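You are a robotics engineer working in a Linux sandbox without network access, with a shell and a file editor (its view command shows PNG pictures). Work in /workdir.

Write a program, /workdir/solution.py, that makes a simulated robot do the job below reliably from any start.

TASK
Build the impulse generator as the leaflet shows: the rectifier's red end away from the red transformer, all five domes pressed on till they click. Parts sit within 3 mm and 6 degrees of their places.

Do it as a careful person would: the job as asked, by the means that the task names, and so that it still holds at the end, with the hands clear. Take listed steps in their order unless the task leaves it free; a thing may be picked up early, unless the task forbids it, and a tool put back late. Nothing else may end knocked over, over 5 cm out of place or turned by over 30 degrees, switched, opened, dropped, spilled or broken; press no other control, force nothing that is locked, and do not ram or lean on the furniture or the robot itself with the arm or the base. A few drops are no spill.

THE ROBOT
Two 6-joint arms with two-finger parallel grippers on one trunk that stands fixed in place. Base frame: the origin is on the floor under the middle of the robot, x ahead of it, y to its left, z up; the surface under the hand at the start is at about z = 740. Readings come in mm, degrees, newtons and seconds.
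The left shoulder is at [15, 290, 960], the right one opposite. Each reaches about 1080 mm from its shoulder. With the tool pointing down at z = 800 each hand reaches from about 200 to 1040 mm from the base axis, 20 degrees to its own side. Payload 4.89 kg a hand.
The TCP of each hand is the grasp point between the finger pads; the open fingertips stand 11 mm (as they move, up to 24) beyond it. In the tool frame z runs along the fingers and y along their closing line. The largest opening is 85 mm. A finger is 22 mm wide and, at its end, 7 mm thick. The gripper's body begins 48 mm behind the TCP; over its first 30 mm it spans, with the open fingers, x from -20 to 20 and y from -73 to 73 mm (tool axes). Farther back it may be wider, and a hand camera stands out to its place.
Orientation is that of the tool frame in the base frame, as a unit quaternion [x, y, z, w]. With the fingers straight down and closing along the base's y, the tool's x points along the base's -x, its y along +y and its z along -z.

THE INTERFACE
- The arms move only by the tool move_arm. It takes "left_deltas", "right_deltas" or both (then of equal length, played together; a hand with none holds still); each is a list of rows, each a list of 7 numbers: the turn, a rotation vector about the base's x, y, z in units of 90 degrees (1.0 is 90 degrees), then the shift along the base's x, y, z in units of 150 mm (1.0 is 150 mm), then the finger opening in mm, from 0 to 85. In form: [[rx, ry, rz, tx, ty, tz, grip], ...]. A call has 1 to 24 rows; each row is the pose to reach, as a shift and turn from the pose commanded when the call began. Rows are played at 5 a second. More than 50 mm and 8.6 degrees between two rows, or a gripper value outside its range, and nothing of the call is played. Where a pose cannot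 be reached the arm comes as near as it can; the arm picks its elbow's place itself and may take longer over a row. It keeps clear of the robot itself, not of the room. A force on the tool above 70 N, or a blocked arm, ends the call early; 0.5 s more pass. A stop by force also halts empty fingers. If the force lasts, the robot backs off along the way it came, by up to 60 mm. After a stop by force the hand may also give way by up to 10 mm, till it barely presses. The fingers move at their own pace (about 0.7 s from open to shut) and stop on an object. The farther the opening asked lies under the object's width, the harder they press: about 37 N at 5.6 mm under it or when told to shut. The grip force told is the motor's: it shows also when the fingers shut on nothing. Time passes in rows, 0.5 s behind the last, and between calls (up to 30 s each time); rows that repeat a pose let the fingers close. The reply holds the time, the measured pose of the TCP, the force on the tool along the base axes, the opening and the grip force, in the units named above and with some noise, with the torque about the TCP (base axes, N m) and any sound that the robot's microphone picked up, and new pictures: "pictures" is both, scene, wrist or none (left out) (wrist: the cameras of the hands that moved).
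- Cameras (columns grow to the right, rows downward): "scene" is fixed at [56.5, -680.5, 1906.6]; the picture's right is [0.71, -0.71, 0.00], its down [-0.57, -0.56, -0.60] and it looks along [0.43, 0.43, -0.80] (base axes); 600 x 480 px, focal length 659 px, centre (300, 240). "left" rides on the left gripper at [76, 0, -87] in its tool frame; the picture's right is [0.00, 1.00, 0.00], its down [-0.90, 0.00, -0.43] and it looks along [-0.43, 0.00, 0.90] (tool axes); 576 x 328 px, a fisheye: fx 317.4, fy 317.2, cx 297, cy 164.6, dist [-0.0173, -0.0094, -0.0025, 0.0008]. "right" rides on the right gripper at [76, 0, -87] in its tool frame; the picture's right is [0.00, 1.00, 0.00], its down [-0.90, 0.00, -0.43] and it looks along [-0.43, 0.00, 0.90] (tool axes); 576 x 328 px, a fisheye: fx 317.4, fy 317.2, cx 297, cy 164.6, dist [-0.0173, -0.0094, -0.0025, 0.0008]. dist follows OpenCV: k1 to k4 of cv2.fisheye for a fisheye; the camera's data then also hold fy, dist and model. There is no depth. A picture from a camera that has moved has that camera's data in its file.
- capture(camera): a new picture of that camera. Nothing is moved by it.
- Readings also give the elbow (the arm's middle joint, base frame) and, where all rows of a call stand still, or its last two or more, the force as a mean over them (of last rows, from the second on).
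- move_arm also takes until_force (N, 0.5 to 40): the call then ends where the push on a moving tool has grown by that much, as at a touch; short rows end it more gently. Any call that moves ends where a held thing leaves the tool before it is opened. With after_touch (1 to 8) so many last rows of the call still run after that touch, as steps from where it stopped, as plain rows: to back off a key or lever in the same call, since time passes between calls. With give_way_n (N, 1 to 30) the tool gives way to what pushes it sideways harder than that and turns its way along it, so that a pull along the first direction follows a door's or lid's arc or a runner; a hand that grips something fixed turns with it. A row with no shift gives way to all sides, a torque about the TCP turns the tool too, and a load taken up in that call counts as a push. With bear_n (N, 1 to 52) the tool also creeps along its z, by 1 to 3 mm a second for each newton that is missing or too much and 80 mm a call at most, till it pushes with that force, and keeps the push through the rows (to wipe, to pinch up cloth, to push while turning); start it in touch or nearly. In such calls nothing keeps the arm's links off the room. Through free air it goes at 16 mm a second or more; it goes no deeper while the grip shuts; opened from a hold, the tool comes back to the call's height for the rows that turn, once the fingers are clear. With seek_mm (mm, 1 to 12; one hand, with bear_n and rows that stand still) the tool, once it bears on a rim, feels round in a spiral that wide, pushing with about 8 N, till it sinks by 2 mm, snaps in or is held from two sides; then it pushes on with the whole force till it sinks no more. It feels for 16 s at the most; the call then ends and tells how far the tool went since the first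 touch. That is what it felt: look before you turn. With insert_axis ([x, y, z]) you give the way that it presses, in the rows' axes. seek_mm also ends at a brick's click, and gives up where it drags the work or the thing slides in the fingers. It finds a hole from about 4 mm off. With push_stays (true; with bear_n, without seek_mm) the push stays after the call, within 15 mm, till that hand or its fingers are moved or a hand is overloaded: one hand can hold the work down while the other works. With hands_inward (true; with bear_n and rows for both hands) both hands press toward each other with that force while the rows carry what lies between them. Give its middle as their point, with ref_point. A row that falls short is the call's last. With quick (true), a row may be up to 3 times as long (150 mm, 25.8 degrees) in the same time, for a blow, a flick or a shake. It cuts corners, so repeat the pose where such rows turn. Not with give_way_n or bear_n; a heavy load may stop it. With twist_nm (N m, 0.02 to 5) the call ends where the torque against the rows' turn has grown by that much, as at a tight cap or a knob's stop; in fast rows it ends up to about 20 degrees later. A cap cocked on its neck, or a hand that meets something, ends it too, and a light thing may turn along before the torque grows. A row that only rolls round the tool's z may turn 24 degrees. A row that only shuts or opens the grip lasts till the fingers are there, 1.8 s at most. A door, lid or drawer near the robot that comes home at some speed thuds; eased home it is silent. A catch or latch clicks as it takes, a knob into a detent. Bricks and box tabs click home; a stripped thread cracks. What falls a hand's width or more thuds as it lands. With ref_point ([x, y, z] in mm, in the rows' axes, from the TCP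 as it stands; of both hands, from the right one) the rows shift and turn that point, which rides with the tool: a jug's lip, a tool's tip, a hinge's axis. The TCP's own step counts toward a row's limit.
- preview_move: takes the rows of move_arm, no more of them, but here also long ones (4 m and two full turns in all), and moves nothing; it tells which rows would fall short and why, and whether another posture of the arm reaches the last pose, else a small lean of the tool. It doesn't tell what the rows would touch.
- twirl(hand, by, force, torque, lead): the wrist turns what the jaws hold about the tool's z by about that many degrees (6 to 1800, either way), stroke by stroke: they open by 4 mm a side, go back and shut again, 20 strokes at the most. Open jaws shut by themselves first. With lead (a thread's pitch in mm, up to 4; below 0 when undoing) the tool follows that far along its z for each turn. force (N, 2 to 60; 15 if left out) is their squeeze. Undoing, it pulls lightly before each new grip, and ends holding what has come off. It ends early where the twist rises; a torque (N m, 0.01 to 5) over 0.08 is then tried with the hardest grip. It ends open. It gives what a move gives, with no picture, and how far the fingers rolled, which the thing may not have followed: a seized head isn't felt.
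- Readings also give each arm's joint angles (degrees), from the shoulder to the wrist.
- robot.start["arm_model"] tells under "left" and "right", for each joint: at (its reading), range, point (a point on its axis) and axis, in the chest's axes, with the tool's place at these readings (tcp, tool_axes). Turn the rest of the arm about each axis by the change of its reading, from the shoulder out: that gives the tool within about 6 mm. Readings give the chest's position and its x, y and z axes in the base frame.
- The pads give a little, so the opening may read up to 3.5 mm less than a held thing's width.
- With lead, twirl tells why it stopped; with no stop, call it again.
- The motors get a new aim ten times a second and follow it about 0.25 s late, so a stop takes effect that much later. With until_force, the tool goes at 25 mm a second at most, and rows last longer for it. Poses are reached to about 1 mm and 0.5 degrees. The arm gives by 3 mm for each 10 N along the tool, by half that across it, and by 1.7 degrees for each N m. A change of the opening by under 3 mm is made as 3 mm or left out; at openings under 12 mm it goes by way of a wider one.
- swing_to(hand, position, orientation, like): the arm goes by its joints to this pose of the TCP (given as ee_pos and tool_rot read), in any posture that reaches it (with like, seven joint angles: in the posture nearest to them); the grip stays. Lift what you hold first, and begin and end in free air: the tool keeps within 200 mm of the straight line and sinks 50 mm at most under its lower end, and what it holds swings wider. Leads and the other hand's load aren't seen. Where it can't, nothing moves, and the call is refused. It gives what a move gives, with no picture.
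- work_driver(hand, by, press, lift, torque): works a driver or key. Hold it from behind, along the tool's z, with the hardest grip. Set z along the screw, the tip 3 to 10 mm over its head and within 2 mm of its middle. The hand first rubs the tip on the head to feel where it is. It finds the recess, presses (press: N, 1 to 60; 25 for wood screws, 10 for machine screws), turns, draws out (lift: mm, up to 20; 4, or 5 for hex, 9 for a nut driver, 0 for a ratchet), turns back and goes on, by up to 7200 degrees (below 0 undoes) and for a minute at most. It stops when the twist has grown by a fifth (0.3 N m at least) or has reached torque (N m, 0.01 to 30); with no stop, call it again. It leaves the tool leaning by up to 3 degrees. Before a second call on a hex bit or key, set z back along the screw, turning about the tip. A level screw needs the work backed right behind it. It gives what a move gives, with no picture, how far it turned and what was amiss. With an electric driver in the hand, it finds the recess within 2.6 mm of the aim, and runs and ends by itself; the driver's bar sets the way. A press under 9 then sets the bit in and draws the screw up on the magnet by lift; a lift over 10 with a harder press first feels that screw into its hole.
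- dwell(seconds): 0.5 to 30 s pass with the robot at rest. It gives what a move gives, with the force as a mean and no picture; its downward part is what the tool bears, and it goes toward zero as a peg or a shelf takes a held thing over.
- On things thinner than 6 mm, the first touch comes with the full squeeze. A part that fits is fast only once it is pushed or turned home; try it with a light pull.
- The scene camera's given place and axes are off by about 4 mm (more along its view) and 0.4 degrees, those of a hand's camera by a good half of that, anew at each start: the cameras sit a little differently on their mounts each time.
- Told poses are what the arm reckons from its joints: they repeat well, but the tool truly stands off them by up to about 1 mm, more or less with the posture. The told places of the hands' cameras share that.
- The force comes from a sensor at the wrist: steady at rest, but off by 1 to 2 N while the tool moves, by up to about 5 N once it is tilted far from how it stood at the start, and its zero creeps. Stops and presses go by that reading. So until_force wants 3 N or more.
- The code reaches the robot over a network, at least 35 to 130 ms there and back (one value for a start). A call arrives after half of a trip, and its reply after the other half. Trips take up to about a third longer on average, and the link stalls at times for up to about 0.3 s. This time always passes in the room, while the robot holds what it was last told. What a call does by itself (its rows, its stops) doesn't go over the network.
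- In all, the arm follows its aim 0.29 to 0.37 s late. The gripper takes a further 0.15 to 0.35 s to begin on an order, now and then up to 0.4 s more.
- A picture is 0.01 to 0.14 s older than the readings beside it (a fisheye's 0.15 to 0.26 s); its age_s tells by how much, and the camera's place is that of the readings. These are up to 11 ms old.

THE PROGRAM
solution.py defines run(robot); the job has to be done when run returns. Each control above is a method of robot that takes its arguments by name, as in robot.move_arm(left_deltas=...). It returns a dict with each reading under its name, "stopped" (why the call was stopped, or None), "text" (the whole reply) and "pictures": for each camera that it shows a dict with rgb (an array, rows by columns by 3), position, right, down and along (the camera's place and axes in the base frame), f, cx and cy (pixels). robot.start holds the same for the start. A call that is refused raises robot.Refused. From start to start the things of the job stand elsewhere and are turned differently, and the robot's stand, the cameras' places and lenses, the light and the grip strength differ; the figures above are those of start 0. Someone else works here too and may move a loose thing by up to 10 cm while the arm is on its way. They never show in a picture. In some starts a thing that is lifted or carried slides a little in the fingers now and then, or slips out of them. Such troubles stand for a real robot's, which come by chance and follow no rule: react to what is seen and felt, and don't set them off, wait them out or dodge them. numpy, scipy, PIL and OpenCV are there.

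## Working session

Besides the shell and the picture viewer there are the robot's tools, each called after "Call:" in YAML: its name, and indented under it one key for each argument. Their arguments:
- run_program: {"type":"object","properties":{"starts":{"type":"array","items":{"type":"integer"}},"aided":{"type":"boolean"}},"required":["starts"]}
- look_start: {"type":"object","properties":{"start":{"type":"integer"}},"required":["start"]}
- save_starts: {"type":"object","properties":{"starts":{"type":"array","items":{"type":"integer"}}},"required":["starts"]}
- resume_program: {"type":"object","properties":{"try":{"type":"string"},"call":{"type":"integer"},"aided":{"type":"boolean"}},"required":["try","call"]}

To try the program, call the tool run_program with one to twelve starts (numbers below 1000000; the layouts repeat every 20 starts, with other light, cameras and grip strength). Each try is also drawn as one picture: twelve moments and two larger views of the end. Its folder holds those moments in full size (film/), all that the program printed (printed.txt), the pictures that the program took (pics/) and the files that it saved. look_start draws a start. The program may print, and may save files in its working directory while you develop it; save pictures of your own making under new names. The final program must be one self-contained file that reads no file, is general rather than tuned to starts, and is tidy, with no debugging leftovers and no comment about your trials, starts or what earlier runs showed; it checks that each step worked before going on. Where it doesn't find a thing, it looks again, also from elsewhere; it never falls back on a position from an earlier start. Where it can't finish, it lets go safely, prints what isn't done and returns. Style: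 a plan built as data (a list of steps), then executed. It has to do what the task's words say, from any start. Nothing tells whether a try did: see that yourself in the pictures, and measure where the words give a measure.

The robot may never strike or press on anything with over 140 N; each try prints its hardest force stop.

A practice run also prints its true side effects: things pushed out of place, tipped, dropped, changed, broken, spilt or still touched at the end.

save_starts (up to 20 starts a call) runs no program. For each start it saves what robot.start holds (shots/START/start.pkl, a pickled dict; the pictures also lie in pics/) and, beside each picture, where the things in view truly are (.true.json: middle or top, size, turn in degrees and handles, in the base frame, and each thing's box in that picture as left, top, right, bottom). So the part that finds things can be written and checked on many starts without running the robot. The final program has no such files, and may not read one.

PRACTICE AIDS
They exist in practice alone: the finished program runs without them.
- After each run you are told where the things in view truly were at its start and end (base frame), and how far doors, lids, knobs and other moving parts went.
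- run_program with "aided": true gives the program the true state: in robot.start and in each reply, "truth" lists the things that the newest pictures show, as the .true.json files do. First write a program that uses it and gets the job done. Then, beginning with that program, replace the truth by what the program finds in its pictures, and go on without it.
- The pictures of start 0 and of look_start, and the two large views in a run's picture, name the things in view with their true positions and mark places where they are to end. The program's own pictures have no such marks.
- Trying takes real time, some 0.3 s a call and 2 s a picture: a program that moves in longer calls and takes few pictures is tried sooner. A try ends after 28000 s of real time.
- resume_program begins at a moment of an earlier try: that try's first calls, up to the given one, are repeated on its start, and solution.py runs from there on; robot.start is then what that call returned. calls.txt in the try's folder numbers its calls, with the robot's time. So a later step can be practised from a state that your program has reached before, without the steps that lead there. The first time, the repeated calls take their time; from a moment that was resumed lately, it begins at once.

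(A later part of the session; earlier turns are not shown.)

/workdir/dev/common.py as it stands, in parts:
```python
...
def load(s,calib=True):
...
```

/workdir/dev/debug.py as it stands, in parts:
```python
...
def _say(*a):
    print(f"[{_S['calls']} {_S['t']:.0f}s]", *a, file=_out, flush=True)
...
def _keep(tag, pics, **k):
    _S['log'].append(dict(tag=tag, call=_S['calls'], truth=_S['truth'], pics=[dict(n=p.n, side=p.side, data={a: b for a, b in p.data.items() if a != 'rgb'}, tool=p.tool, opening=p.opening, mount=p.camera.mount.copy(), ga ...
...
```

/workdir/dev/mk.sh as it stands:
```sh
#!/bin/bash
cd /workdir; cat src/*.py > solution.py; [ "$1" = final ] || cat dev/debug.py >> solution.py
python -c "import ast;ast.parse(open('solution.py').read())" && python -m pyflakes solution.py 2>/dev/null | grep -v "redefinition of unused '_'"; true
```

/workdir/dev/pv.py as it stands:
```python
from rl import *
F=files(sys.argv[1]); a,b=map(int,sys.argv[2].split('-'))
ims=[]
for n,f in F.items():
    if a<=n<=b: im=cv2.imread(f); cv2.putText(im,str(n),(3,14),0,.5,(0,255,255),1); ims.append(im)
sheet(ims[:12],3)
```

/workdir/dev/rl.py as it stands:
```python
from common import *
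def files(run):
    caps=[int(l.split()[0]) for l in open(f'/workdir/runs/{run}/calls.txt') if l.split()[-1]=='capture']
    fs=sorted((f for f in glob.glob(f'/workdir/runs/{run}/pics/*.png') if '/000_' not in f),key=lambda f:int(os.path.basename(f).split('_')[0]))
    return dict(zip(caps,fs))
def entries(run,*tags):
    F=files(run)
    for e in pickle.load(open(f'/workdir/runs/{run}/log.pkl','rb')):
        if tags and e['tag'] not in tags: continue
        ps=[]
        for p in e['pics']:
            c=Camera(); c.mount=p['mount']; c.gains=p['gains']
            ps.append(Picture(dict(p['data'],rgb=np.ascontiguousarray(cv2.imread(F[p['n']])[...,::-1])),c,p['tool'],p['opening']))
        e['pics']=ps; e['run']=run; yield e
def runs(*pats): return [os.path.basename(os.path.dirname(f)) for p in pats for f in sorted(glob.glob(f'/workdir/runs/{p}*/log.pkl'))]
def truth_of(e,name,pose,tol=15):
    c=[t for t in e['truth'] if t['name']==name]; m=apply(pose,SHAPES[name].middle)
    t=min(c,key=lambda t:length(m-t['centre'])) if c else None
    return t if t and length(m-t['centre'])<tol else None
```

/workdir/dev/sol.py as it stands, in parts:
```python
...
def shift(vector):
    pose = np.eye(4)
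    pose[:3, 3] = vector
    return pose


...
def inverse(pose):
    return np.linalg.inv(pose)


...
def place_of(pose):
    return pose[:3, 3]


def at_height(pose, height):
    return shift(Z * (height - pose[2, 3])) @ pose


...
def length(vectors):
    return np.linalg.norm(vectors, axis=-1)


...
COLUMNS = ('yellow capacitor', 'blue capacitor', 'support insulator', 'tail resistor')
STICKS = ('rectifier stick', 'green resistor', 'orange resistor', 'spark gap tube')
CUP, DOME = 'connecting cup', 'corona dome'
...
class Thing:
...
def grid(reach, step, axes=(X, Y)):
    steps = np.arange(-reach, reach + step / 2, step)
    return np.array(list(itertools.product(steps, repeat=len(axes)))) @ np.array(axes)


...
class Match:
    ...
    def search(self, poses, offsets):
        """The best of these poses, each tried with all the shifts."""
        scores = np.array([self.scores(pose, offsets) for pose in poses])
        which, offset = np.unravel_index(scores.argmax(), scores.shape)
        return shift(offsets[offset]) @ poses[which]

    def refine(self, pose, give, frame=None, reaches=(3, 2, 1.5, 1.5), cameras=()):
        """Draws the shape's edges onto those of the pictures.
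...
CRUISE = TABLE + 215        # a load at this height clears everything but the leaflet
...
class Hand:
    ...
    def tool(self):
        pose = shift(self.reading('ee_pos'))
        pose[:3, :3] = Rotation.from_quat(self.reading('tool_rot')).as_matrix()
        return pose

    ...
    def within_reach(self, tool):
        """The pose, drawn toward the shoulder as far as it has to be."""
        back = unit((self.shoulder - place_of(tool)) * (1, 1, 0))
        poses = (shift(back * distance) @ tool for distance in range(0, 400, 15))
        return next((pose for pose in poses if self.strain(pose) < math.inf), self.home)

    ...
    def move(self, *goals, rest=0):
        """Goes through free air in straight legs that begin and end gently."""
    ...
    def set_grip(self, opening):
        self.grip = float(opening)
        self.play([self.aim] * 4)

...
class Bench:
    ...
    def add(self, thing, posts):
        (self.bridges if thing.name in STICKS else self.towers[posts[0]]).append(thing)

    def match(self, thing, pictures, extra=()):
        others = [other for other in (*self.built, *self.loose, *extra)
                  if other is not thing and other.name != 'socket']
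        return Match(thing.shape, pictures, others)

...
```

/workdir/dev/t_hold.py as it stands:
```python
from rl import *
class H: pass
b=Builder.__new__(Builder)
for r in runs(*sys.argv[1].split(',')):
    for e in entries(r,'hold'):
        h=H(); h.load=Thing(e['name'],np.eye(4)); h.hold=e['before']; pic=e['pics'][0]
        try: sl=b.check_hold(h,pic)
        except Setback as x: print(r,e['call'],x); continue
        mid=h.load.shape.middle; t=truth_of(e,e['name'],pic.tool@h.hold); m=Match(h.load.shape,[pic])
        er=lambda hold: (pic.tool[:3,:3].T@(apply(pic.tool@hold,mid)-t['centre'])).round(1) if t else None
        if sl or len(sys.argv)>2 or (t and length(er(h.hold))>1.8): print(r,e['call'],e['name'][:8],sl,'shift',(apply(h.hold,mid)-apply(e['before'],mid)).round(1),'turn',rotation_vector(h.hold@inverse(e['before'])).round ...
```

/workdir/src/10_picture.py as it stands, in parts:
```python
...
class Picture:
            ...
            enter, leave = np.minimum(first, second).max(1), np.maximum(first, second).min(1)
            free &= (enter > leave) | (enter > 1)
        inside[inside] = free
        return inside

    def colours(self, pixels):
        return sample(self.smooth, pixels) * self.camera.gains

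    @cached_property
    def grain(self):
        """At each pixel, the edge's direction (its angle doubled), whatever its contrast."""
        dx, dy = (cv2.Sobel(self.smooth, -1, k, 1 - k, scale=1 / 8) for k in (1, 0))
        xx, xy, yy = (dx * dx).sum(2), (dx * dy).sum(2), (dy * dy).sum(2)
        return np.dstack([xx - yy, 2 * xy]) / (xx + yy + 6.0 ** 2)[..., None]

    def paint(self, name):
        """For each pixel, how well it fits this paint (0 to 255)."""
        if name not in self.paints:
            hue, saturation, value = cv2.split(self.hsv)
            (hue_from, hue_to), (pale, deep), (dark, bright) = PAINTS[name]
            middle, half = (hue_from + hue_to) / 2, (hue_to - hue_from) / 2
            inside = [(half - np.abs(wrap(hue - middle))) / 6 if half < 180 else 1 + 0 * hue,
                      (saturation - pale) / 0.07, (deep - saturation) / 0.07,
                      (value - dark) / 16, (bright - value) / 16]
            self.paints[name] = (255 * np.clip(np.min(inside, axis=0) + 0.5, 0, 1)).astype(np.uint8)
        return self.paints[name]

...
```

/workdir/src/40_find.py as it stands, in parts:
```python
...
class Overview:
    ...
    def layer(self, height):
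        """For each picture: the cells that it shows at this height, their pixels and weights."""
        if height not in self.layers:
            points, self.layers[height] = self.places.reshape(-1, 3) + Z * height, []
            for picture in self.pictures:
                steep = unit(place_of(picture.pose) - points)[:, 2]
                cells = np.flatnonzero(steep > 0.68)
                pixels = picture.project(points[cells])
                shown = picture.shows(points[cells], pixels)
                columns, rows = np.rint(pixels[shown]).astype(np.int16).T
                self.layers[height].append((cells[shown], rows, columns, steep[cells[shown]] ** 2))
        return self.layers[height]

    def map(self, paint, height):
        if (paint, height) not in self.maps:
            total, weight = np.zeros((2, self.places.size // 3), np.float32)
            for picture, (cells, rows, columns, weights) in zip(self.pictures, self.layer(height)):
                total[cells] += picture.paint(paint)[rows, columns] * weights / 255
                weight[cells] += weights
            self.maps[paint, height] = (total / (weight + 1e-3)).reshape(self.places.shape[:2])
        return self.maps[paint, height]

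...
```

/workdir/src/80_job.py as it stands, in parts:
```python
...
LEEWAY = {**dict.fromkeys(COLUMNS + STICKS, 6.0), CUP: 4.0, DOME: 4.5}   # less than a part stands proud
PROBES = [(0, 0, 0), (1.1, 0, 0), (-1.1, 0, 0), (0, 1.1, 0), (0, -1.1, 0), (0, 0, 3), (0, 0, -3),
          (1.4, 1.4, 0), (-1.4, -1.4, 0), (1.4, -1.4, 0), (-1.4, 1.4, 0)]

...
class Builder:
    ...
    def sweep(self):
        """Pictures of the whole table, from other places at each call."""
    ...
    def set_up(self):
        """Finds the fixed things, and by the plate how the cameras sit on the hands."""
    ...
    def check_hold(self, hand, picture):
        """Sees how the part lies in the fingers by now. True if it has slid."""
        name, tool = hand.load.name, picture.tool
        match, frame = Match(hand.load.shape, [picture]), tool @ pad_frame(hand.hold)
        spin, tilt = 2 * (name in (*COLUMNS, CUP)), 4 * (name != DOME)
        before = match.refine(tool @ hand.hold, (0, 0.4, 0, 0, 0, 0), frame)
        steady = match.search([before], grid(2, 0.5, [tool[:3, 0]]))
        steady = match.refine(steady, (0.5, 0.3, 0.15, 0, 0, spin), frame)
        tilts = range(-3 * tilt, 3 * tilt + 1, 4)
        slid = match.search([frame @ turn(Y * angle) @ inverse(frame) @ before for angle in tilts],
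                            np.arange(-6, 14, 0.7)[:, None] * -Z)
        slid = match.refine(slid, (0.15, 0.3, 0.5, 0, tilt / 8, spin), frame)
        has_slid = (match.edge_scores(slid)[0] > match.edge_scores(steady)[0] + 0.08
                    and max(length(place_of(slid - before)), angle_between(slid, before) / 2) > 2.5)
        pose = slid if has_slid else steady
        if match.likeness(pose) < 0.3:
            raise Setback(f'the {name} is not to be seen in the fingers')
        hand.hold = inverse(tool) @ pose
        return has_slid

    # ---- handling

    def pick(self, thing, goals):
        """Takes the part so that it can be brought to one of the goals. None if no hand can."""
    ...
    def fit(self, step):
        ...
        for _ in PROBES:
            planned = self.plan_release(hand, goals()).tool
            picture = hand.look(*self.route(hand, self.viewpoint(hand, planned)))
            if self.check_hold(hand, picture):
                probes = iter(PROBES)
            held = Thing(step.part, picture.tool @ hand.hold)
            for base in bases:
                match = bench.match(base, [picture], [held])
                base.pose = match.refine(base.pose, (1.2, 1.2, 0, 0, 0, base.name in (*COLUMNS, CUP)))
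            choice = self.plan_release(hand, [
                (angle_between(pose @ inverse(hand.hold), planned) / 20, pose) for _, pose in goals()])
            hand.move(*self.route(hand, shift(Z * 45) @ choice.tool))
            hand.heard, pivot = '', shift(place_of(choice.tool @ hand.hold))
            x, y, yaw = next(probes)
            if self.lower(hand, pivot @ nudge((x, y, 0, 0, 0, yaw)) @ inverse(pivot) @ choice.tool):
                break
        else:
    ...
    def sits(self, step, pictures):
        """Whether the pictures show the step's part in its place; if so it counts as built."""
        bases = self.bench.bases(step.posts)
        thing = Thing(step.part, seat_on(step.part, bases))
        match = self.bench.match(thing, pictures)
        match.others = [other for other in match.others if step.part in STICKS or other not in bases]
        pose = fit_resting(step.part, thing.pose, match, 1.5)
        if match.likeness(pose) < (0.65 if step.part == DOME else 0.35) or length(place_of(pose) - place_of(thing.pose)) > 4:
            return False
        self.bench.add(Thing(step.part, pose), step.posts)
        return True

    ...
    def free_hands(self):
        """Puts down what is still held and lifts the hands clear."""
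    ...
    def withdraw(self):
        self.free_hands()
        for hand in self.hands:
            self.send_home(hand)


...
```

View /workdir/pics/m.png

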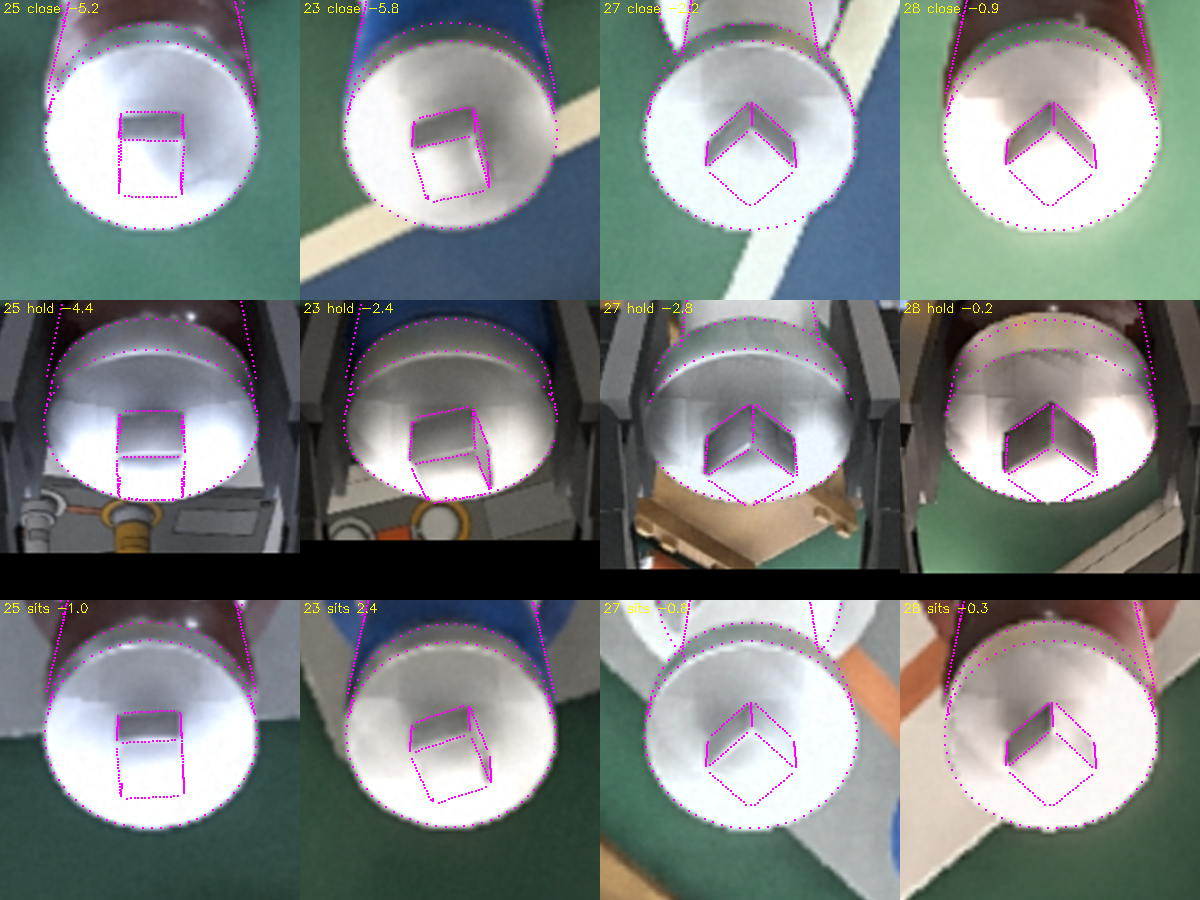

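```bash
cd /workdir/dev && tail -25 ../runs/009_start1/log.txt | cut -c1-200; python pv.py 009_start1 317-345
```

```text
[283 631s]   hold orange resistor shift [-0.5 -0.1  1.1] turn [-0.   0.4  0. ] like 0.61 open 17.6 err [ 0.2  1.3 -1.5] yaw 0.3 tilt 0.3/25 | before err [ 0.2  0.8 -0.4] yaw 0.4 tilt 0.1/25
[286 638s]    touch [-0.3  0.1  6.5] from goal, F [-0.8 -0.1  0.3] open 17.6
[287 638s]   lower orange resistor -> True at [ 640.  -191.9  880.4] yaw 90 off 0 part [ 640.1 -191.6  862.1]
[290 643s]   sits True off seat [-0.4 -1.4  2.6] like 0.67 err [-0.3 -0.   0.7] yaw -0.0 tilt 4.1/31
[290 643s] STEP fit the corona dome at red cpu 94
[295 660s]   close corona dome [ 530.5 -483.   752. ] moved 0.8 like 0.83 err [-351.5    3.     0. ] yaw -0.0 tilt 0.0/0
[299 670s]   picked corona dome by right [ 530.7 -483.1  764.2] yaw -20 off 0 open 42.0 hold [ 0.2  0.  24.2]
[302 677s]   hold corona dome shift [-11.1   0.1   5.7] turn [-0.1 17.1 -0. ] like 0.83 open 42.0 err [-59.9 245.9 170.1] yaw 0.0 tilt 17.1/0 | before err [-68.  238.4 175.8] yaw 0.0 tilt 0.1/0
[305 683s]    touch [0.1 0.2 9.8] from goal, F [-0.5 -1.4  0.3] open 42.0
[306 684s]   lower corona dome -> True at [729.5 -37.4 896.6] yaw 12 off 17 part [744.8 -34.1 882.6]
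[309 688s]   sits True off seat [-0.1 -0.4  0. ] like 0.48 err [-86.3 220.5 130.6] yaw -0.0 tilt 0.0/0
[309 688s] STEP press the corona dome at red cpu 99
[313 696s] PRINT press the corona dome at red: the fingers found no dome to press
[341 738s] stock 4/4 cpu 1 plate [ 694.8 -140.   754. ] [('coron', 830, -255, 752), ('coron', 548, -259, 752), ('coron', 893, -418, 752), ('coron', 881, -487, 752)]
[345 751s] PRINT press the corona dome at red: the fingers found no dome to press
[373 792s] stock 4/4 cpu 1 plate [ 694.8 -140.   754. ] [('coron', 892, -418, 752), ('coron', 547, -259, 752), ('coron', 881, -487, 752), ('coron', 830, -255, 752)]
[377 805s] PRINT press the corona dome at red: the fingers found no dome to press
[405 847s] stock 4/4 cpu 1 plate [ 694.8 -140.   754. ] [('coron', 830, -255, 752), ('coron', 892, -419, 752), ('coron', 882, -486, 752), ('coron', 547, -259, 752)]
[409 860s] PRINT press the corona dome at red: the fingers found no dome to press
[437 902s] stock 4/4 cpu 1 plate [ 694.8 -140.   754. ] [('coron', 830, -255, 752), ('coron', 548, -259, 752), ('coron', 882, -487, 752), ('coron', 893, -418, 752)]
[441 915s] PRINT press the corona dome at red: the fingers found no dome to press
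[469 956s] stock 4/4 cpu 1 plate [ 694.8 -140.   754. ] [('coron', 892, -418, 752), ('coron', 547, -259, 752), ('coron', 830, -255, 752), ('coron', 881, -486, 752)]
[473 969s] PRINT press the corona dome at red: the fingers found no dome to press
[473 969s] PRINT Stopping: it was tried six times. Not done: press the corona dome at red fit the corona dome at brown press the corona dome at brown fit the corona dome at blue press the corona dome 
[475 975s] END cpu 117
```

View /workdir/pics/m.png

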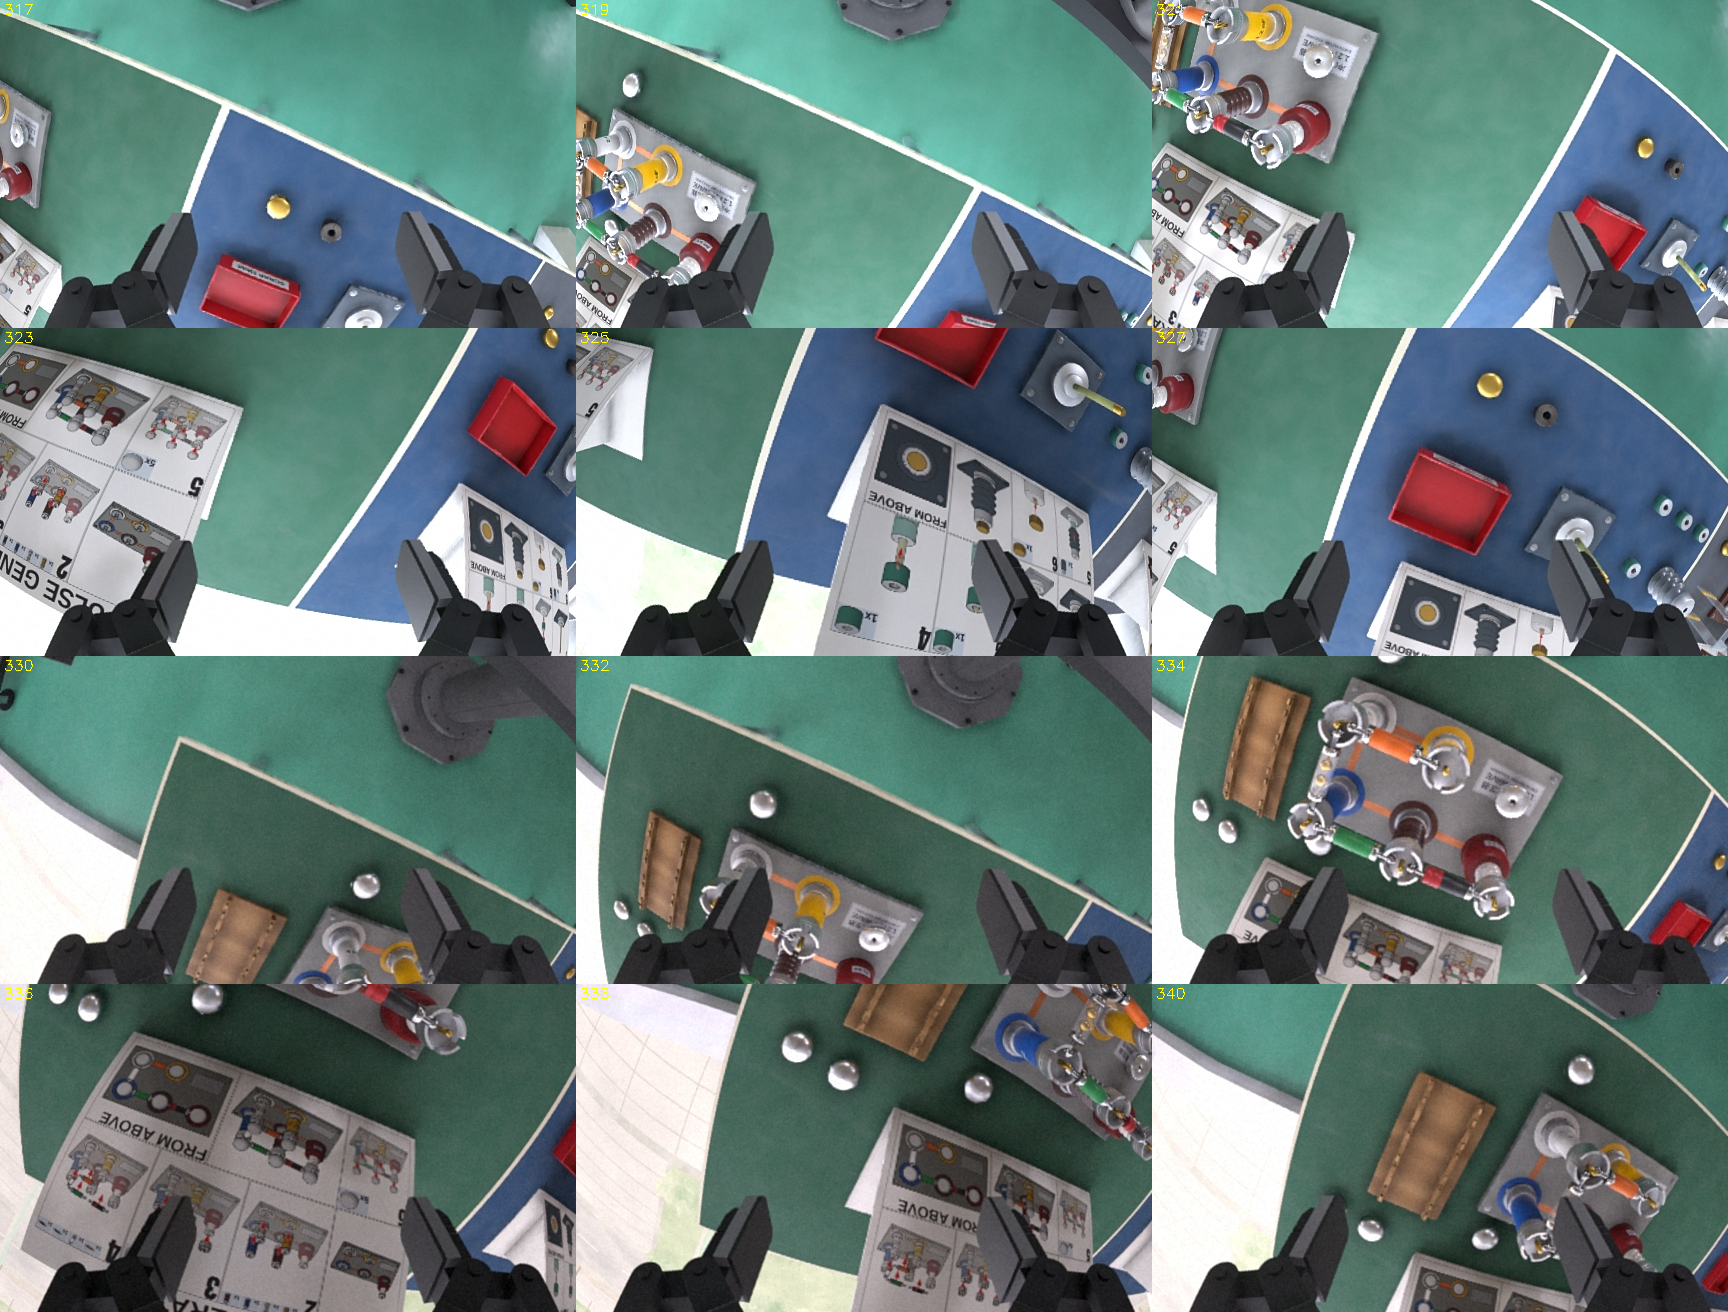

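```bash
cd /workdir && python - <<'E'
import re
def sub(f,a,b):
    s=open(f).read(); assert s.count(a)==1,(f,a,s.count(a)); open(f,'w').write(s.replace(a,b))
sub('src/10_picture.py',"""            hue, saturation, value = cv2.split(self.hsv)
""","""            hue, saturation, value = cv2.split(
                cv2.cvtColor(self.smooth * self.camera.gains + 4, cv2.COLOR_RGB2HSV))
""")
sub('src/10_picture.py',"""
    @cached_property
    def hsv(self):
        return cv2.cvtColor(self.smooth * self.camera.gains + 4, cv2.COLOR_RGB2HSV)
""","")
sub('src/40_find.py',"""                self.layers[height].append((cells[shown], rows, columns, steep[cells[shown]] ** 2))
""","""                cells = cells[shown].astype(np.int32)
                self.layers[height].append((cells, rows, columns, np.float16(steep[cells] ** 2)))
""")
sub('src/40_find.py',"total[cells] += picture.paint(paint)[rows, columns] * weights / 255","total[cells] += picture.paint(paint)[rows, columns] / 255 * weights")
sub('src/80_job.py',"""PROBES = [(0, 0, 0), (1.1, 0, 0), (-1.1, 0, 0), (0, 1.1, 0), (0, -1.1, 0), (0, 0, 3), (0, 0, -3),
          (1.4, 1.4, 0), (-1.4, -1.4, 0), (1.4, -1.4, 0), (-1.4, 1.4, 0)]""",
"""PROBES = [(0, 0, 0), (0, 0, -3.5), (0, 0, 3.5), (-1.1, 0, 0), (1.1, 0, 0), (0, 1.1, 0), (0, -1.1, 0),
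          (0, 0, -7), (0, 0, 7), (1.3, 1.3, 0), (-1.3, -1.3, 0), (1.3, -1.3, 0), (-1.3, 1.3, 0)]""")
sub('src/80_job.py',"spin, tilt = 2 * (name in (*COLUMNS, CUP)), 4 * (name != DOME)","spin, tilt = 3 * (name in COLUMNS), 4 * (name != DOME)")
sub('src/80_job.py',"""        steady = match.search([before], grid(2, 0.5, [tool[:3, 0]]))
        steady = match.refine(steady, (0.5, 0.3, 0.15, 0, 0, spin), frame)
""","""        steady = match.refine(before, (0.1, 0.3, 0.1, 0, 0, spin), frame)
""")
sub('src/80_job.py',"(1.2, 1.2, 0, 0, 0, base.name in (*COLUMNS, CUP)))","(1.2, 1.2, 0, 0, 0, 0))")
sub('src/80_job.py',"""        self.bench.add(Thing(step.part, pose), step.posts)
""","""        if step.part not in STICKS:
            pose = shift(place_of(pose - thing.pose)) @ thing.pose
        self.bench.add(Thing(step.part, pose), step.posts)
""")
E
cd dev; python t_hold.py 009,010 | cut -c1-170
```

```text
009_start1 100 tail res True shift [-0.   0.2  3.8] turn [-0.  -0.2 -1.6] err [-0.3  0.7 -0.9] before [-0.3  0.5 -4.7] [0.59] [0.35]
009_start1 195 connecti True shift [ 0.  -0.2  3.9] turn [0.  0.4 0. ] err [ 0.3  0.5 -0.8] before [ 0.3  0.7 -4.7] [0.54] [0.17]
009_start1 266 spark ga False shift [ 0. -0.  0.] turn [ 0. -0. -0.] err [1.2 1.  0.9] before [1.2 1.  0.9] [0.27] [0.27]
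009_start13 51 spark ga False shift [-0.1  0.3 -0. ] turn [-0.  0.  0.] err [1.1 0.9 1.3] before [1.1 0.6 1.3] [0.33] [0.31]
009_start13 214 rectifie False shift [ 0.  -0.3  0. ] turn [-0.  0. -0.] err [0.7 0.6 2. ] before [0.7 0.9 2. ] [0.36] [0.32]
009_start13 249 spark ga False shift [0.  0.3 0. ] turn [-0. -0.  0.] err [ 1.   0.5 -1.8] before [ 1.   0.2 -1.8] [0.41] [0.41]
009_start4 62 orange r True shift [-0.1  0.6 -1.1] turn [-0.   7.8 -0. ] err [-0.1  0.4 -1.4] before [ 0.  -0.2 -0.3] [0.51] [0.33]
009_start4 255 spark ga False shift [-0.  1. -0.] turn [ 0.  0. -0.] err [-0.9  1.   2. ] before [-0.8 -0.   2. ] [0.3] [0.24]
010_start25 369 corona d True shift [-0.   0.1 -2.7] turn [-0. -0. -0.] err [ 0.1  0.8 -2.8] before [ 0.1  0.7 -0.1] [0.61] [0.1]
010_start27 423 the corona dome is not to be seen in the fingers
```

```bash
cd /workdir && python - <<'E'
def sub(f,a,b):
    s=open(f).read(); assert s.count(a)==1,(f,a,s.count(a)); open(f,'w').write(s.replace(a,b))
sub('src/80_job.py',"""        steady = match.refine(before, (0.1, 0.3, 0.1, 0, 0, spin), frame)
""","""        steady = match.search([before], grid(2, 0.5, [tool[:3, 0]]))
        steady = match.refine(steady, (0.5, 0.3, 0.15, 0, 0, spin), frame)
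""")
sub('src/80_job.py',"""        hand.hold = inverse(tool) @ pose
        return has_slid
""","""        hold = inverse(tool) @ pose
        if not has_slid:
            hold[0, 3] += 0.7 * (hand.hold - hold)[0, 3]    # the close-up told this better
        hand.hold = hold
        return has_slid
""")
E
cat >> dev/debug.py <<'E'
import os, random
_N = int(os.getcwd().rsplit('start', 1)[1]) if 'start' in os.getcwd() and os.getcwd().rsplit('start', 1)[1].isdigit() else -1
_say('start', _N, os.getcwd())
def _drop(b, h, goal, rng):
    """carry toward goal and open the fingers on the way"""
    up = at_height(h.aim, CRUISE); h.move(up)
    n = max(3, math.ceil(length(place_of(goal) - place_of(up)) / 45)); k = rng.randrange(1, n)
    goal = shift(place_of(goal) - place_of(up)) @ up
    rows = [[0, 0, 0, *((place_of(goal) - place_of(up)) * (i + 1) / n / 150), h.grip if i < k - 2 else 60] for i in range(n)]
    h.reply = h.robot.move_arm(**{f'{h.side}_deltas': np.array(rows, float).tolist()}); h.aim = h.tool; h.grip = 60.
    h.set_grip(60); _say('NOTE dropped', h.load.name); h.load = None
if 1000 <= _N < 2000:
    def _run(robot):
        b = Builder(robot); b.set_up(); rng = random.Random(_N)
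        for name in (rng.choice(COLUMNS[:3]), CUP, DOME, CUP, DOME, 'tail resistor', CUP, DOME):
            try:
                t = rng.choice([t for t in b.bench.loose if t.name == name]); h = b.pick(t, None)
                if not h: continue
                goal = h.within_reach(at_height(shift(place_of(b.bench.plate.pose) - place_of(h.aim)) @ h.aim, CRUISE))
                _drop(b, h, goal, rng)
            except Setback as x: _say('NOTE', x); b.free_hands()
        pics = b.sweep() + b.sweep(); ts = {}
        _keep('after', pics, built=[(t.name, t.pose) for t in b.bench.built], loose=[(t.name, t.pose) for t in b.bench.loose])
        b.withdraw()
E
bash dev/mk.sh; head -1 runs/010_start31/log.txt | cut -c1-100
```

```text
[41 76s] stock 18/18 cpu 110 plate [644.8  59.4 754. ] [('yello', 500, 151, 787), ('blue ', 890, 423
```

Call:
run_program:
  starts: [1002,1006,1009,1010,42,46,49,50]
  aided: true

```text
start 1002: the program ran to its end; ended at 387 s after 178 calls; force stops 0; side effects: imp upright0 on the floor; imp upright2 on the floor; imp cup0 on the floor; imp upright2 was dropped, not set down; imp dome4 was dropped, not set down; imp cup0 was dropped, not set down; picture: runs/011_start1002/film.png
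truly, at the start (base frame, mm): support insulator middle [504.0, 311.0, 787.0], turned 62.0 degrees; blue capacitor middle [546.0, 224.0, 787.0], turned -112.0 degrees; tail resistor middle [434.0, 207.0, 787.0], turned 126.0 degrees; yellow capacitor middle [740.0, 368.0, 787.0], turned 41.0 degrees; connecting cup middle [443.0, -42.0, 757.0], turned 25.0 degrees; connecting cup middle [543.0, 146.0, 757.0], turned 143.0 degrees; connecting cup middle [691.0, 268.0, 757.0], turned -93.0 degrees; connecting cup middle [772.0, 206.0, 757.0], turned -53.0 degrees; connecting cup middle [433.0, 295.0, 757.0], turned -6.0 degrees; rectifier stick middle [582.0, -233.0, 763.0], turned 137.0 degrees; green resistor middle [421.0, -250.0, 749.0], turned 77.0 degrees; spark gap tube middle [509.0, -141.0, 763.0], turned -31.0 degrees; orange resistor middle [658.0, -478.0, 749.0], turned -84.0 degrees; corona dome middle [875.0, -417.0, 752.0], turned -32.0 degrees; corona dome middle [498.0, -449.0, 752.0], turned 172.0 degrees; corona dome middle [799.0, -432.0, 752.0], turned -126.0 degrees
truly, at the end (base frame, mm): blue capacitor middle [547.0, 230.0, 787.0], turned -104.0 degrees; tail resistor middle [459.0, 133.0, 19.0], turned 63.0 degrees; yellow capacitor middle [740.0, 368.0, 787.0], turned 41.0 degrees; connecting cup middle [549.0, 129.0, 757.0], turned 146.0 degrees; connecting cup middle [691.0, 268.0, 757.0], turned -93.0 degrees; connecting cup middle [689.0, 83.0, 757.0], turned -95.0 degrees; connecting cup middle [433.0, 295.0, 757.0], turned -6.0 degrees; rectifier stick middle [582.0, -233.0, 763.0], turned 137.0 degrees; green resistor middle [421.0, -250.0, 749.0], turned 77.0 degrees; spark gap tube middle [509.0, -141.0, 763.0], turned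 -31.0 degrees; orange resistor middle [658.0, -478.0, 749.0], turned -84.0 degrees; corona dome middle [875.0, -417.0, 752.0], turned -32.0 degrees; corona dome middle [496.0, -457.0, 752.0], turned 169.0 degrees; corona dome middle [787.0, -422.0, 752.0], turned -121.0 degrees; corona dome middle [481.0, -418.0, 752.0], turned 10.0 degrees; corona dome middle [652.0, -346.0, 760.0], turned -69.0 degrees
calls 178 time 387.3

start 1006: the program ran to its end; ended at 351 s after 176 calls; force stops 0; side effects: imp cup2 was dropped, not set down; imp dome4 was dropped, not set down; imp cup3 was dropped, not set down; imp upright1 was dropped, not set down; imp dome3 was dropped, not set down; imp dome2 was dropped, not set down; picture: runs/011_start1006/film.png
truly, at the start (base frame, mm): support insulator middle [488.0, 161.0, 787.0], turned 30.0 degrees; blue capacitor middle [640.0, 449.0, 787.0], turned -174.0 degrees; tail resistor middle [835.0, 403.0, 787.0], turned 110.0 degrees; yellow capacitor middle [774.0, 239.0, 787.0], turned -21.0 degrees; connecting cup middle [567.0, 390.0, 757.0], turned 129.0 degrees; connecting cup middle [656.0, 354.0, 757.0], turned 51.0 degrees; connecting cup middle [491.0, 282.0, 757.0], turned 9.0 degrees; connecting cup middle [480.0, 94.0, 757.0], turned -93.0 degrees; connecting cup middle [577.0, 239.0, 757.0], turned -121.0 degrees; rectifier stick middle [476.0, -68.0, 749.0], turned 113.0 degrees; green resistor middle [560.0, -228.0, 749.0], turned 82.0 degrees; spark gap tube middle [657.0, -134.0, 763.0], turned -124.0 degrees; orange resistor middle [734.0, -70.0, 763.0], turned 121.0 degrees; corona dome middle [793.0, -373.0, 752.0], turned -85.0 degrees; corona dome middle [505.0, -395.0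, 752.0], turned 29.0 degrees; corona dome middle [608.0, -373.0, 752.0], turned 164.0 degrees
truly, at the end (base frame, mm): support insulator middle [488.0, 161.0, 787.0], turned 30.0 degrees; blue capacitor middle [606.0, 240.0, 759.0], turned 5.0 degrees; tail resistor middle [725.0, 340.0, 759.0], turned -144.0 degrees; yellow capacitor middle [775.0, 236.0, 787.0], turned -22.0 degrees; connecting cup middle [754.0, 206.0, 761.0], turned -56.0 degrees; connecting cup middle [652.0, 361.0, 757.0], turned 55.0 degrees; connecting cup middle [499.0, 242.0, 757.0], turned -27.0 degrees; connecting cup middle [518.0, 75.0, 757.0], turned -91.0 degrees; connecting cup middle [566.0, 250.0, 757.0], turned -111.0 degrees; rectifier stick middle [476.0, -68.0, 749.0], turned 113.0 degrees; green resistor middle [561.0, -239.0, 749.0], turned 77.0 degrees; spark gap tube middle [690.0, -158.0, 760.0], turned -113.0 degrees; orange resistor middle [734.0, -70.0, 763.0], turned 121.0 degrees; corona dome middle [793.0, -373.0, 752.0], turned -85.0 degrees; corona dome middle [505.0, -395.0, 752.0], turned 29.0 degrees; corona dome middle [522.0, -220.0, 752.0], turned 42.0 degrees
calls 176 time 350.9

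start 1009: the program ran to its end; ended at 371 s after 177 calls; force stops 0; side effects: imp cup3 was dropped, not set down; imp cup1 was dropped, not set down; imp cup2 was dropped, not set down; imp dome2 was dropped, not set down; imp upright2 was dropped, not set down; imp dome3 was dropped, not set down; picture: runs/011_start1009/film.png
truly, at the start (base frame, mm): support insulator middle [786.0, -138.0, 787.0], turned -105.0 degrees; blue capacitor middle [502.0, 258.0, 787.0], turned 41.0 degrees; tail resistor middle [766.0, 34.0, 787.0], turned -162.0 degrees; yellow capacitor middle [487.0, 170.0, 787.0], turned 141.0 degrees; connecting cup middle [469.0, -54.0, 757.0], turned 156.0 degrees; connecting cup middle [660.0, 102.0, 757.0], turned -161.0 degrees; connecting cup middle [469.0, 53.0, 757.0], turned -57.0 degrees; connecting cup middle [549.0, 90.0, 757.0], turned -87.0 degrees; connecting cup middle [609.0, 286.0, 757.0], turned -157.0 degrees; rectifier stick middle [715.0, -390.0, 766.0], turned -90.0 degrees; green resistor middle [713.0, -532.0, 749.0], turned -93.0 degrees; spark gap tube middle [539.0, -329.0, 749.0], turned -6.0 degrees; orange resistor middle [652.0, -237.0, 763.0], turned -104.0 degrees; corona dome middle [948.0, -486.0, 752.0], turned 22.0 degrees; corona dome middle [862.0, -378.0, 752.0], turned -39.0 degrees; corona dome middle [543.0, -459.0, 752.0], turned -56.0 degrees
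truly, at the end (base frame, mm): support insulator middle [786.0, -138.0, 787.0], turned -105.0 degrees; blue capacitor middle [502.0, 258.0, 787.0], turned 41.0 degrees; tail resistor middle [652.0, 261.0, 758.0], turned 116.0 degrees; yellow capacitor middle [168.0, -86.0, 65.0], turned 177.0 degrees; connecting cup middle [468.0, -53.0, 757.0], turned 152.0 degrees; connecting cup middle [638.0, -84.0, 775.0], turned 106.0 degrees; connecting cup middle [510.0, -101.0, 757.0], turned 129.0 degrees; connecting cup middle [627.0, 100.0, 756.0], turned 40.0 degrees; connecting cup middle [608.0, 291.0, 757.0], turned -157.0 degrees; rectifier stick middle [716.0, -392.0, 766.0], turned -90.0 degrees; green resistor middle [713.0, -532.0, 749.0], turned -93.0 degrees; spark gap tube middle [546.0, -305.0, 749.0], turned -49.0 degrees; orange resistor middle [652.0, -237.0, 763.0], turned -104.0 degrees; corona dome middle [945.0, -492.0, 752.0], turned 24.0 degrees; corona dome middle [862.0, -378.0, 752.0], turned -39.0 degrees; corona dome middle [688.0, -394.0, 762.0], turned 61.0 degrees
calls 177 time 371.3

start 1010: the program ran to its end; ended at 362 s after 177 calls; force stops 0; side effects: imp cup4 was dropped, not set down; imp upright2 was dropped, not set down; imp cup1 was dropped, not set down; imp dome3 was dropped, not set down; imp dome1 was dropped, not set down; imp upright0 was dropped, not set down; picture: runs/011_start1010/film.png
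truly, at the start (base frame, mm): support insulator middle [786.0, 220.0, 787.0], turned 97.0 degrees; blue capacitor middle [387.0, 228.0, 787.0], turned 102.0 degrees; tail resistor middle [593.0, 360.0, 787.0], turned 58.0 degrees; yellow capacitor middle [370.0, 329.0, 787.0], turned 66.0 degrees; connecting cup middle [408.0, 125.0, 757.0], turned 97.0 degrees; connecting cup middle [613.0, 257.0, 757.0], turned -4.0 degrees; connecting cup middle [474.0, 303.0, 757.0], turned -174.0 degrees; connecting cup middle [372.0, 3.0, 757.0], turned 118.0 degrees; connecting cup middle [477.0, 233.0, 757.0], turned -84.0 degrees; rectifier stick middle [541.0, 64.0, 763.0], turned -100.0 degrees; green resistor middle [587.0, -261.0, 757.0], turned 151.0 degrees; spark gap tube middle [605.0, -44.0, 763.0], turned -154.0 degrees; orange resistor middle [354.0, -255.0, 749.0], turned -120.0 degrees; corona dome middle [656.0, -154.0, 752.0], turned -177.0 degrees; corona dome middle [428.0, -339.0, 752.0], turned 85.0 degrees; corona dome middle [756.0, -354.0, 752.0], turned -81.0 degrees
truly, at the end (base frame, mm): support insulator middle [733.0, 99.0, 759.0], turned 82.0 degrees; blue capacitor middle [387.0, 228.0, 787.0], turned 102.0 degrees; tail resistor middle [494.0, 44.0, 773.0], turned 4.0 degrees; yellow capacitor middle [370.0, 329.0, 787.0], turned 66.0 degrees; connecting cup middle [408.0, 125.0, 757.0], turned 97.0 degrees; connecting cup middle [571.0, -13.0, 770.0], turned 104.0 degrees; connecting cup middle [472.0, 303.0, 757.0], turned -175.0 degrees; connecting cup middle [328.0, -146.0, 757.0], turned 115.0 degrees; connecting cup middle [514.0, 293.0, 767.0], turned -108.0 degrees; rectifier stick middle [501.0, 99.0, 763.0], turned -126.0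 degrees; green resistor middle [587.0, -261.0, 757.0], turned 151.0 degrees; spark gap tube middle [615.0, -32.0, 763.0], turned -170.0 degrees; orange resistor middle [354.0, -255.0, 749.0], turned -120.0 degrees; corona dome middle [604.0, -54.0, 775.0], turned 147.0 degrees; corona dome middle [557.0, -172.0, 752.0], turned -172.0 degrees; corona dome middle [756.0, -354.0, 752.0], turned -81.0 degrees
calls 177 time 361.9

start 42: the program ran to its end; ended at 1048 s after 466 calls; force stops 0; side effects: none; picture: runs/011_start42/film.png
truly, at the start (base frame, mm): support insulator middle [504.0, 311.0, 787.0], turned 62.0 degrees; blue capacitor middle [546.0, 224.0, 787.0], turned -112.0 degrees; tail resistor middle [434.0, 206.0, 787.0], turned 126.0 degrees; yellow capacitor middle [740.0, 367.0, 787.0], turned 41.0 degrees; connecting cup middle [443.0, -43.0, 757.0], turned 25.0 degrees; connecting cup middle [543.0, 146.0, 757.0], turned 143.0 degrees; connecting cup middle [691.0, 267.0, 757.0], turned -93.0 degrees; connecting cup middle [772.0, 206.0, 757.0], turned -53.0 degrees; connecting cup middle [433.0, 295.0, 757.0], turned -6.0 degrees; rectifier stick middle [582.0, -233.0, 763.0], turned 137.0 degrees; green resistor middle [421.0, -250.0, 749.0], turned 77.0 degrees; spark gap tube middle [509.0, -141.0, 763.0], turned -31.0 degrees; orange resistor middle [658.0, -478.0, 749.0], turned -84.0 degrees; corona dome middle [875.0, -417.0, 752.0], turned -32.0 degrees; corona dome middle [497.0, -449.0, 752.0], turned 172.0 degrees; corona dome middle [799.0, -433.0, 752.0], turned -127.0 degrees
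truly, at the end (base frame, mm): support insulator middle [645.0, -90.0, 807.0], turned 0.0 degrees; blue capacitor middle [645.0, -195.0, 807.0], turned 180.0 degrees; tail resistor middle [540.0, -195.0, 807.0], turned 90.0 degrees; yellow capacitor middle [540.0, -90.0, 807.0], turned -92.0 degrees; connecting cup middle [645.0, 15.0, 862.0], turned 0.0 degrees; connecting cup middle [645.0, -195.0, 862.0], turned 90.0 degrees; connecting cup middle [540.0, -90.0, 862.0], turned -90.0 degrees; connecting cup middle [645.0, -90.0, 862.0], turned -90.0 degrees; connecting cup middle [540.0, -195.0, 862.0], turned -92.0 degrees; rectifier stick middle [646.0, -37.0, 864.0], turned -90.0 degrees; green resistor middle [645.0, -143.0, 864.0], turned 90.0 degrees; spark gap tube middle [593.0, -195.0, 864.0], turned 1.0 degrees; orange resistor middle [541.0, -142.0, 864.0], turned 90.0 degrees; corona dome middle [540.0, -90.0, 883.0], turned -122.0 degrees; corona dome middle [645.0, -90.0, 883.0], turned -109.0 degrees; corona dome middle [540.0, -195.0, 883.0], turned -147.0 degrees
fit the orange resistor at white and yellow: the orange resistor does not sit as it should
The impulse generator is built.
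calls 466 time 1048.1

start 46: the program ran to its end; ended at 1029 s after 481 calls; force stops 0; side effects: none; picture: runs/011_start46/film.png
truly, at the start (base frame, mm): support insulator middle [488.0, 161.0, 787.0], turned 30.0 degrees; blue capacitor middle [640.0, 449.0, 787.0], turned -174.0 degrees; tail resistor middle [835.0, 403.0, 787.0], turned 110.0 degrees; yellow capacitor middle [774.0, 239.0, 787.0], turned -21.0 degrees; connecting cup middle [567.0, 390.0, 757.0], turned 129.0 degrees; connecting cup middle [656.0, 354.0, 757.0], turned 51.0 degrees; connecting cup middle [491.0, 282.0, 757.0], turned 9.0 degrees; connecting cup middle [480.0, 94.0, 757.0], turned -93.0 degrees; connecting cup middle [577.0, 239.0, 757.0], turned -121.0 degrees; rectifier stick middle [476.0, -68.0, 749.0], turned 113.0 degrees; green resistor middle [560.0, -228.0, 749.0], turned 82.0 degrees; spark gap tube middle [657.0, -134.0, 763.0], turned -124.0 degrees; orange resistor middle [734.0, -70.0, 763.0], turned 121.0 degrees; corona dome middle [793.0, -373.0, 752.0], turned -85.0 degrees; corona dome middle [505.0, -395.0, 752.0], turned 29.0 degrees; corona dome middle [608.0, -373.0, 752.0], turned 164.0 degrees
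truly, at the end (base frame, mm): support insulator middle [695.0, 10.0, 807.0], turned 0.0 degrees; blue capacitor middle [695.0, -95.0, 807.0], turned 89.0 degrees; tail resistor middle [590.0, -95.0, 807.0], turned 91.0 degrees; yellow capacitor middle [590.0, 10.0, 807.0], turned -90.0 degrees; connecting cup middle [695.0, 10.0, 862.0], turned 89.0 degrees; connecting cup middle [590.0, -95.0, 862.0], turned -1.0 degrees; connecting cup middle [695.0, 115.0, 862.0], turned 1.0 degrees; connecting cup middle [695.0, -95.0, 862.0], turned -90.0 degrees; connecting cup middle [590.0, 10.0, 862.0], turned -180.0 degrees; rectifier stick middle [696.0, 61.0, 864.0], turned -90.0 degrees; green resistor middle [695.0, -43.0, 864.0], turned 90.0 degrees; spark gap tube middle [642.0, -96.0, 864.0], turned -180.0 degrees; orange resistor middle [590.0, -43.0, 864.0], turned 90.0 degrees; corona dome middle [590.0, -95.0, 883.0], turned -55.0 degrees; corona dome middle [695.0, 10.0, 883.0], turned 99.0 degrees; corona dome middle [695.0, -95.0, 883.0], turned -167.0 degrees
fit the green resistor at brown and blue: the left arm was stopped: stopped in row 5 (left hand): the held thing left the tool; the commanded pose is now the measured one
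The impulse generator is built.
calls 481 time 1029.3

start 49: the program ran to its end; ended at 922 s after 407 calls; force stops 0; side effects: none; picture: runs/011_start49/film.png
truly, at the start (base frame, mm): support insulator middle [786.0, -137.0, 787.0], turned -105.0 degrees; blue capacitor middle [502.0, 259.0, 787.0], turned 41.0 degrees; tail resistor middle [766.0, 34.0, 787.0], turned -162.0 degrees; yellow capacitor middle [487.0, 170.0, 787.0], turned 141.0 degrees; connecting cup middle [469.0, -53.0, 757.0], turned 156.0 degrees; connecting cup middle [660.0, 103.0, 757.0], turned -161.0 degrees; connecting cup middle [469.0, 54.0, 757.0], turned -57.0 degrees; connecting cup middle [549.0, 90.0, 757.0], turned -87.0 degrees; connecting cup middle [609.0, 286.0, 757.0], turned -157.0 degrees; rectifier stick middle [715.0, -390.0, 766.0], turned -90.0 degrees; green resistor middle [713.0, -532.0, 749.0], turned -93.0 degrees; spark gap tube middle [539.0, -329.0, 749.0], turned -6.0 degrees; orange resistor middle [652.0, -237.0, 763.0], turned -104.0 degrees; corona dome middle [949.0, -486.0, 752.0], turned 22.0 degrees; corona dome middle [862.0, -378.0, 752.0], turned -39.0 degrees; corona dome middle [543.0, -459.0, 752.0], turned -56.0 degrees
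truly, at the end (base frame, mm): support insulator middle [695.0, -140.0, 807.0], turned -88.0 degrees; blue capacitor middle [695.0, -245.0, 807.0], turned 0.0 degrees; tail resistor middle [590.0, -245.0, 807.0], turned -178.0 degrees; yellow capacitor middle [590.0, -140.0, 807.0], turned 92.0 degrees; connecting cup middle [590.0, -140.0, 862.0], turned -180.0 degrees; connecting cup middle [695.0, -245.0, 862.0], turned 179.0 degrees; connecting cup middle [695.0, -140.0, 862.0], turned -90.0 degrees; connecting cup middle [590.0, -245.0, 862.0], turned -90.0 degrees; connecting cup middle [695.0, -35.0, 862.0], turned -180.0 degrees; rectifier stick middle [695.0, -87.0, 864.0], turned -90.0 degrees; green resistor middle [695.0, -193.0, 864.0], turned 90.0 degrees; spark gap tube middle [643.0, -245.0, 864.0], turned 0.0 degrees; orange resistor middle [591.0, -192.0, 864.0], turned -90.0 degrees; corona dome middle [590.0, -140.0, 883.0], turned 82.0 degrees; corona dome middle [590.0, -245.0, 883.0], turned -9.0 degrees; corona dome middle [695.0, -245.0, 883.0], turned -16.0 degrees
The impulse generator is built.
calls 407 time 921.7

start 50: the program ran to its end; ended at 1102 s after 464 calls; force stops 0; side effects: none; picture: runs/011_start50/film.png
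truly, at the start (base frame, mm): support insulator middle [786.0, 220.0, 787.0], turned 97.0 degrees; blue capacitor middle [387.0, 228.0, 787.0], turned 102.0 degrees; tail resistor middle [593.0, 360.0, 787.0], turned 58.0 degrees; yellow capacitor middle [370.0, 329.0, 787.0], turned 66.0 degrees; connecting cup middle [408.0, 125.0, 757.0], turned 97.0 degrees; connecting cup middle [613.0, 257.0, 757.0], turned -4.0 degrees; connecting cup middle [474.0, 303.0, 757.0], turned -174.0 degrees; connecting cup middle [372.0, 3.0, 757.0], turned 118.0 degrees; connecting cup middle [477.0, 233.0, 757.0], turned -84.0 degrees; rectifier stick middle [541.0, 64.0, 763.0], turned -100.0 degrees; green resistor middle [587.0, -261.0, 757.0], turned 151.0 degrees; spark gap tube middle [605.0, -44.0, 763.0], turned -154.0 degrees; orange resistor middle [354.0, -255.0, 749.0], turned -120.0 degrees; corona dome middle [656.0, -154.0, 752.0], turned -177.0 degrees; corona dome middle [428.0, -339.0, 752.0], turned 85.0 degrees; corona dome middle [756.0, -354.0, 752.0], turned -81.0 degrees
truly, at the end (base frame, mm): support insulator middle [595.0, 10.0, 807.0], turned 90.0 degrees; blue capacitor middle [595.0, -95.0, 807.0], turned 89.0 degrees; tail resistor middle [490.0, -95.0, 807.0], turned -1.0 degrees; yellow capacitor middle [490.0, 10.0, 807.0], turned 1.0 degrees; connecting cup middle [595.0, 10.0, 862.0], turned 89.0 degrees; connecting cup middle [490.0, 10.0, 862.0], turned -1.0 degrees; connecting cup middle [490.0, -95.0, 862.0], turned 179.0 degrees; connecting cup middle [595.0, -95.0, 862.0], turned 90.0 degrees; connecting cup middle [595.0, 115.0, 862.0], turned -89.0 degrees; rectifier stick middle [595.0, 62.0, 864.0], turned -90.0 degrees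; green resistor middle [594.0, -43.0, 864.0], turned 90.0 degrees; spark gap tube middle [543.0, -96.0, 864.0], turned -180.0 degrees; orange resistor middle [490.0, -43.0, 864.0], turned -90.0 degrees; corona dome middle [490.0, 10.0, 883.0], turned 104.0 degrees; corona dome middle [595.0, 115.0, 883.0], turned 126.0 degrees; corona dome middle [490.0, -95.0, 883.0], turned -52.0 degrees
fit the orange resistor at white and yellow: the fingers missed the orange resistor
The impulse generator is built.
calls 464 time 1102.1
```

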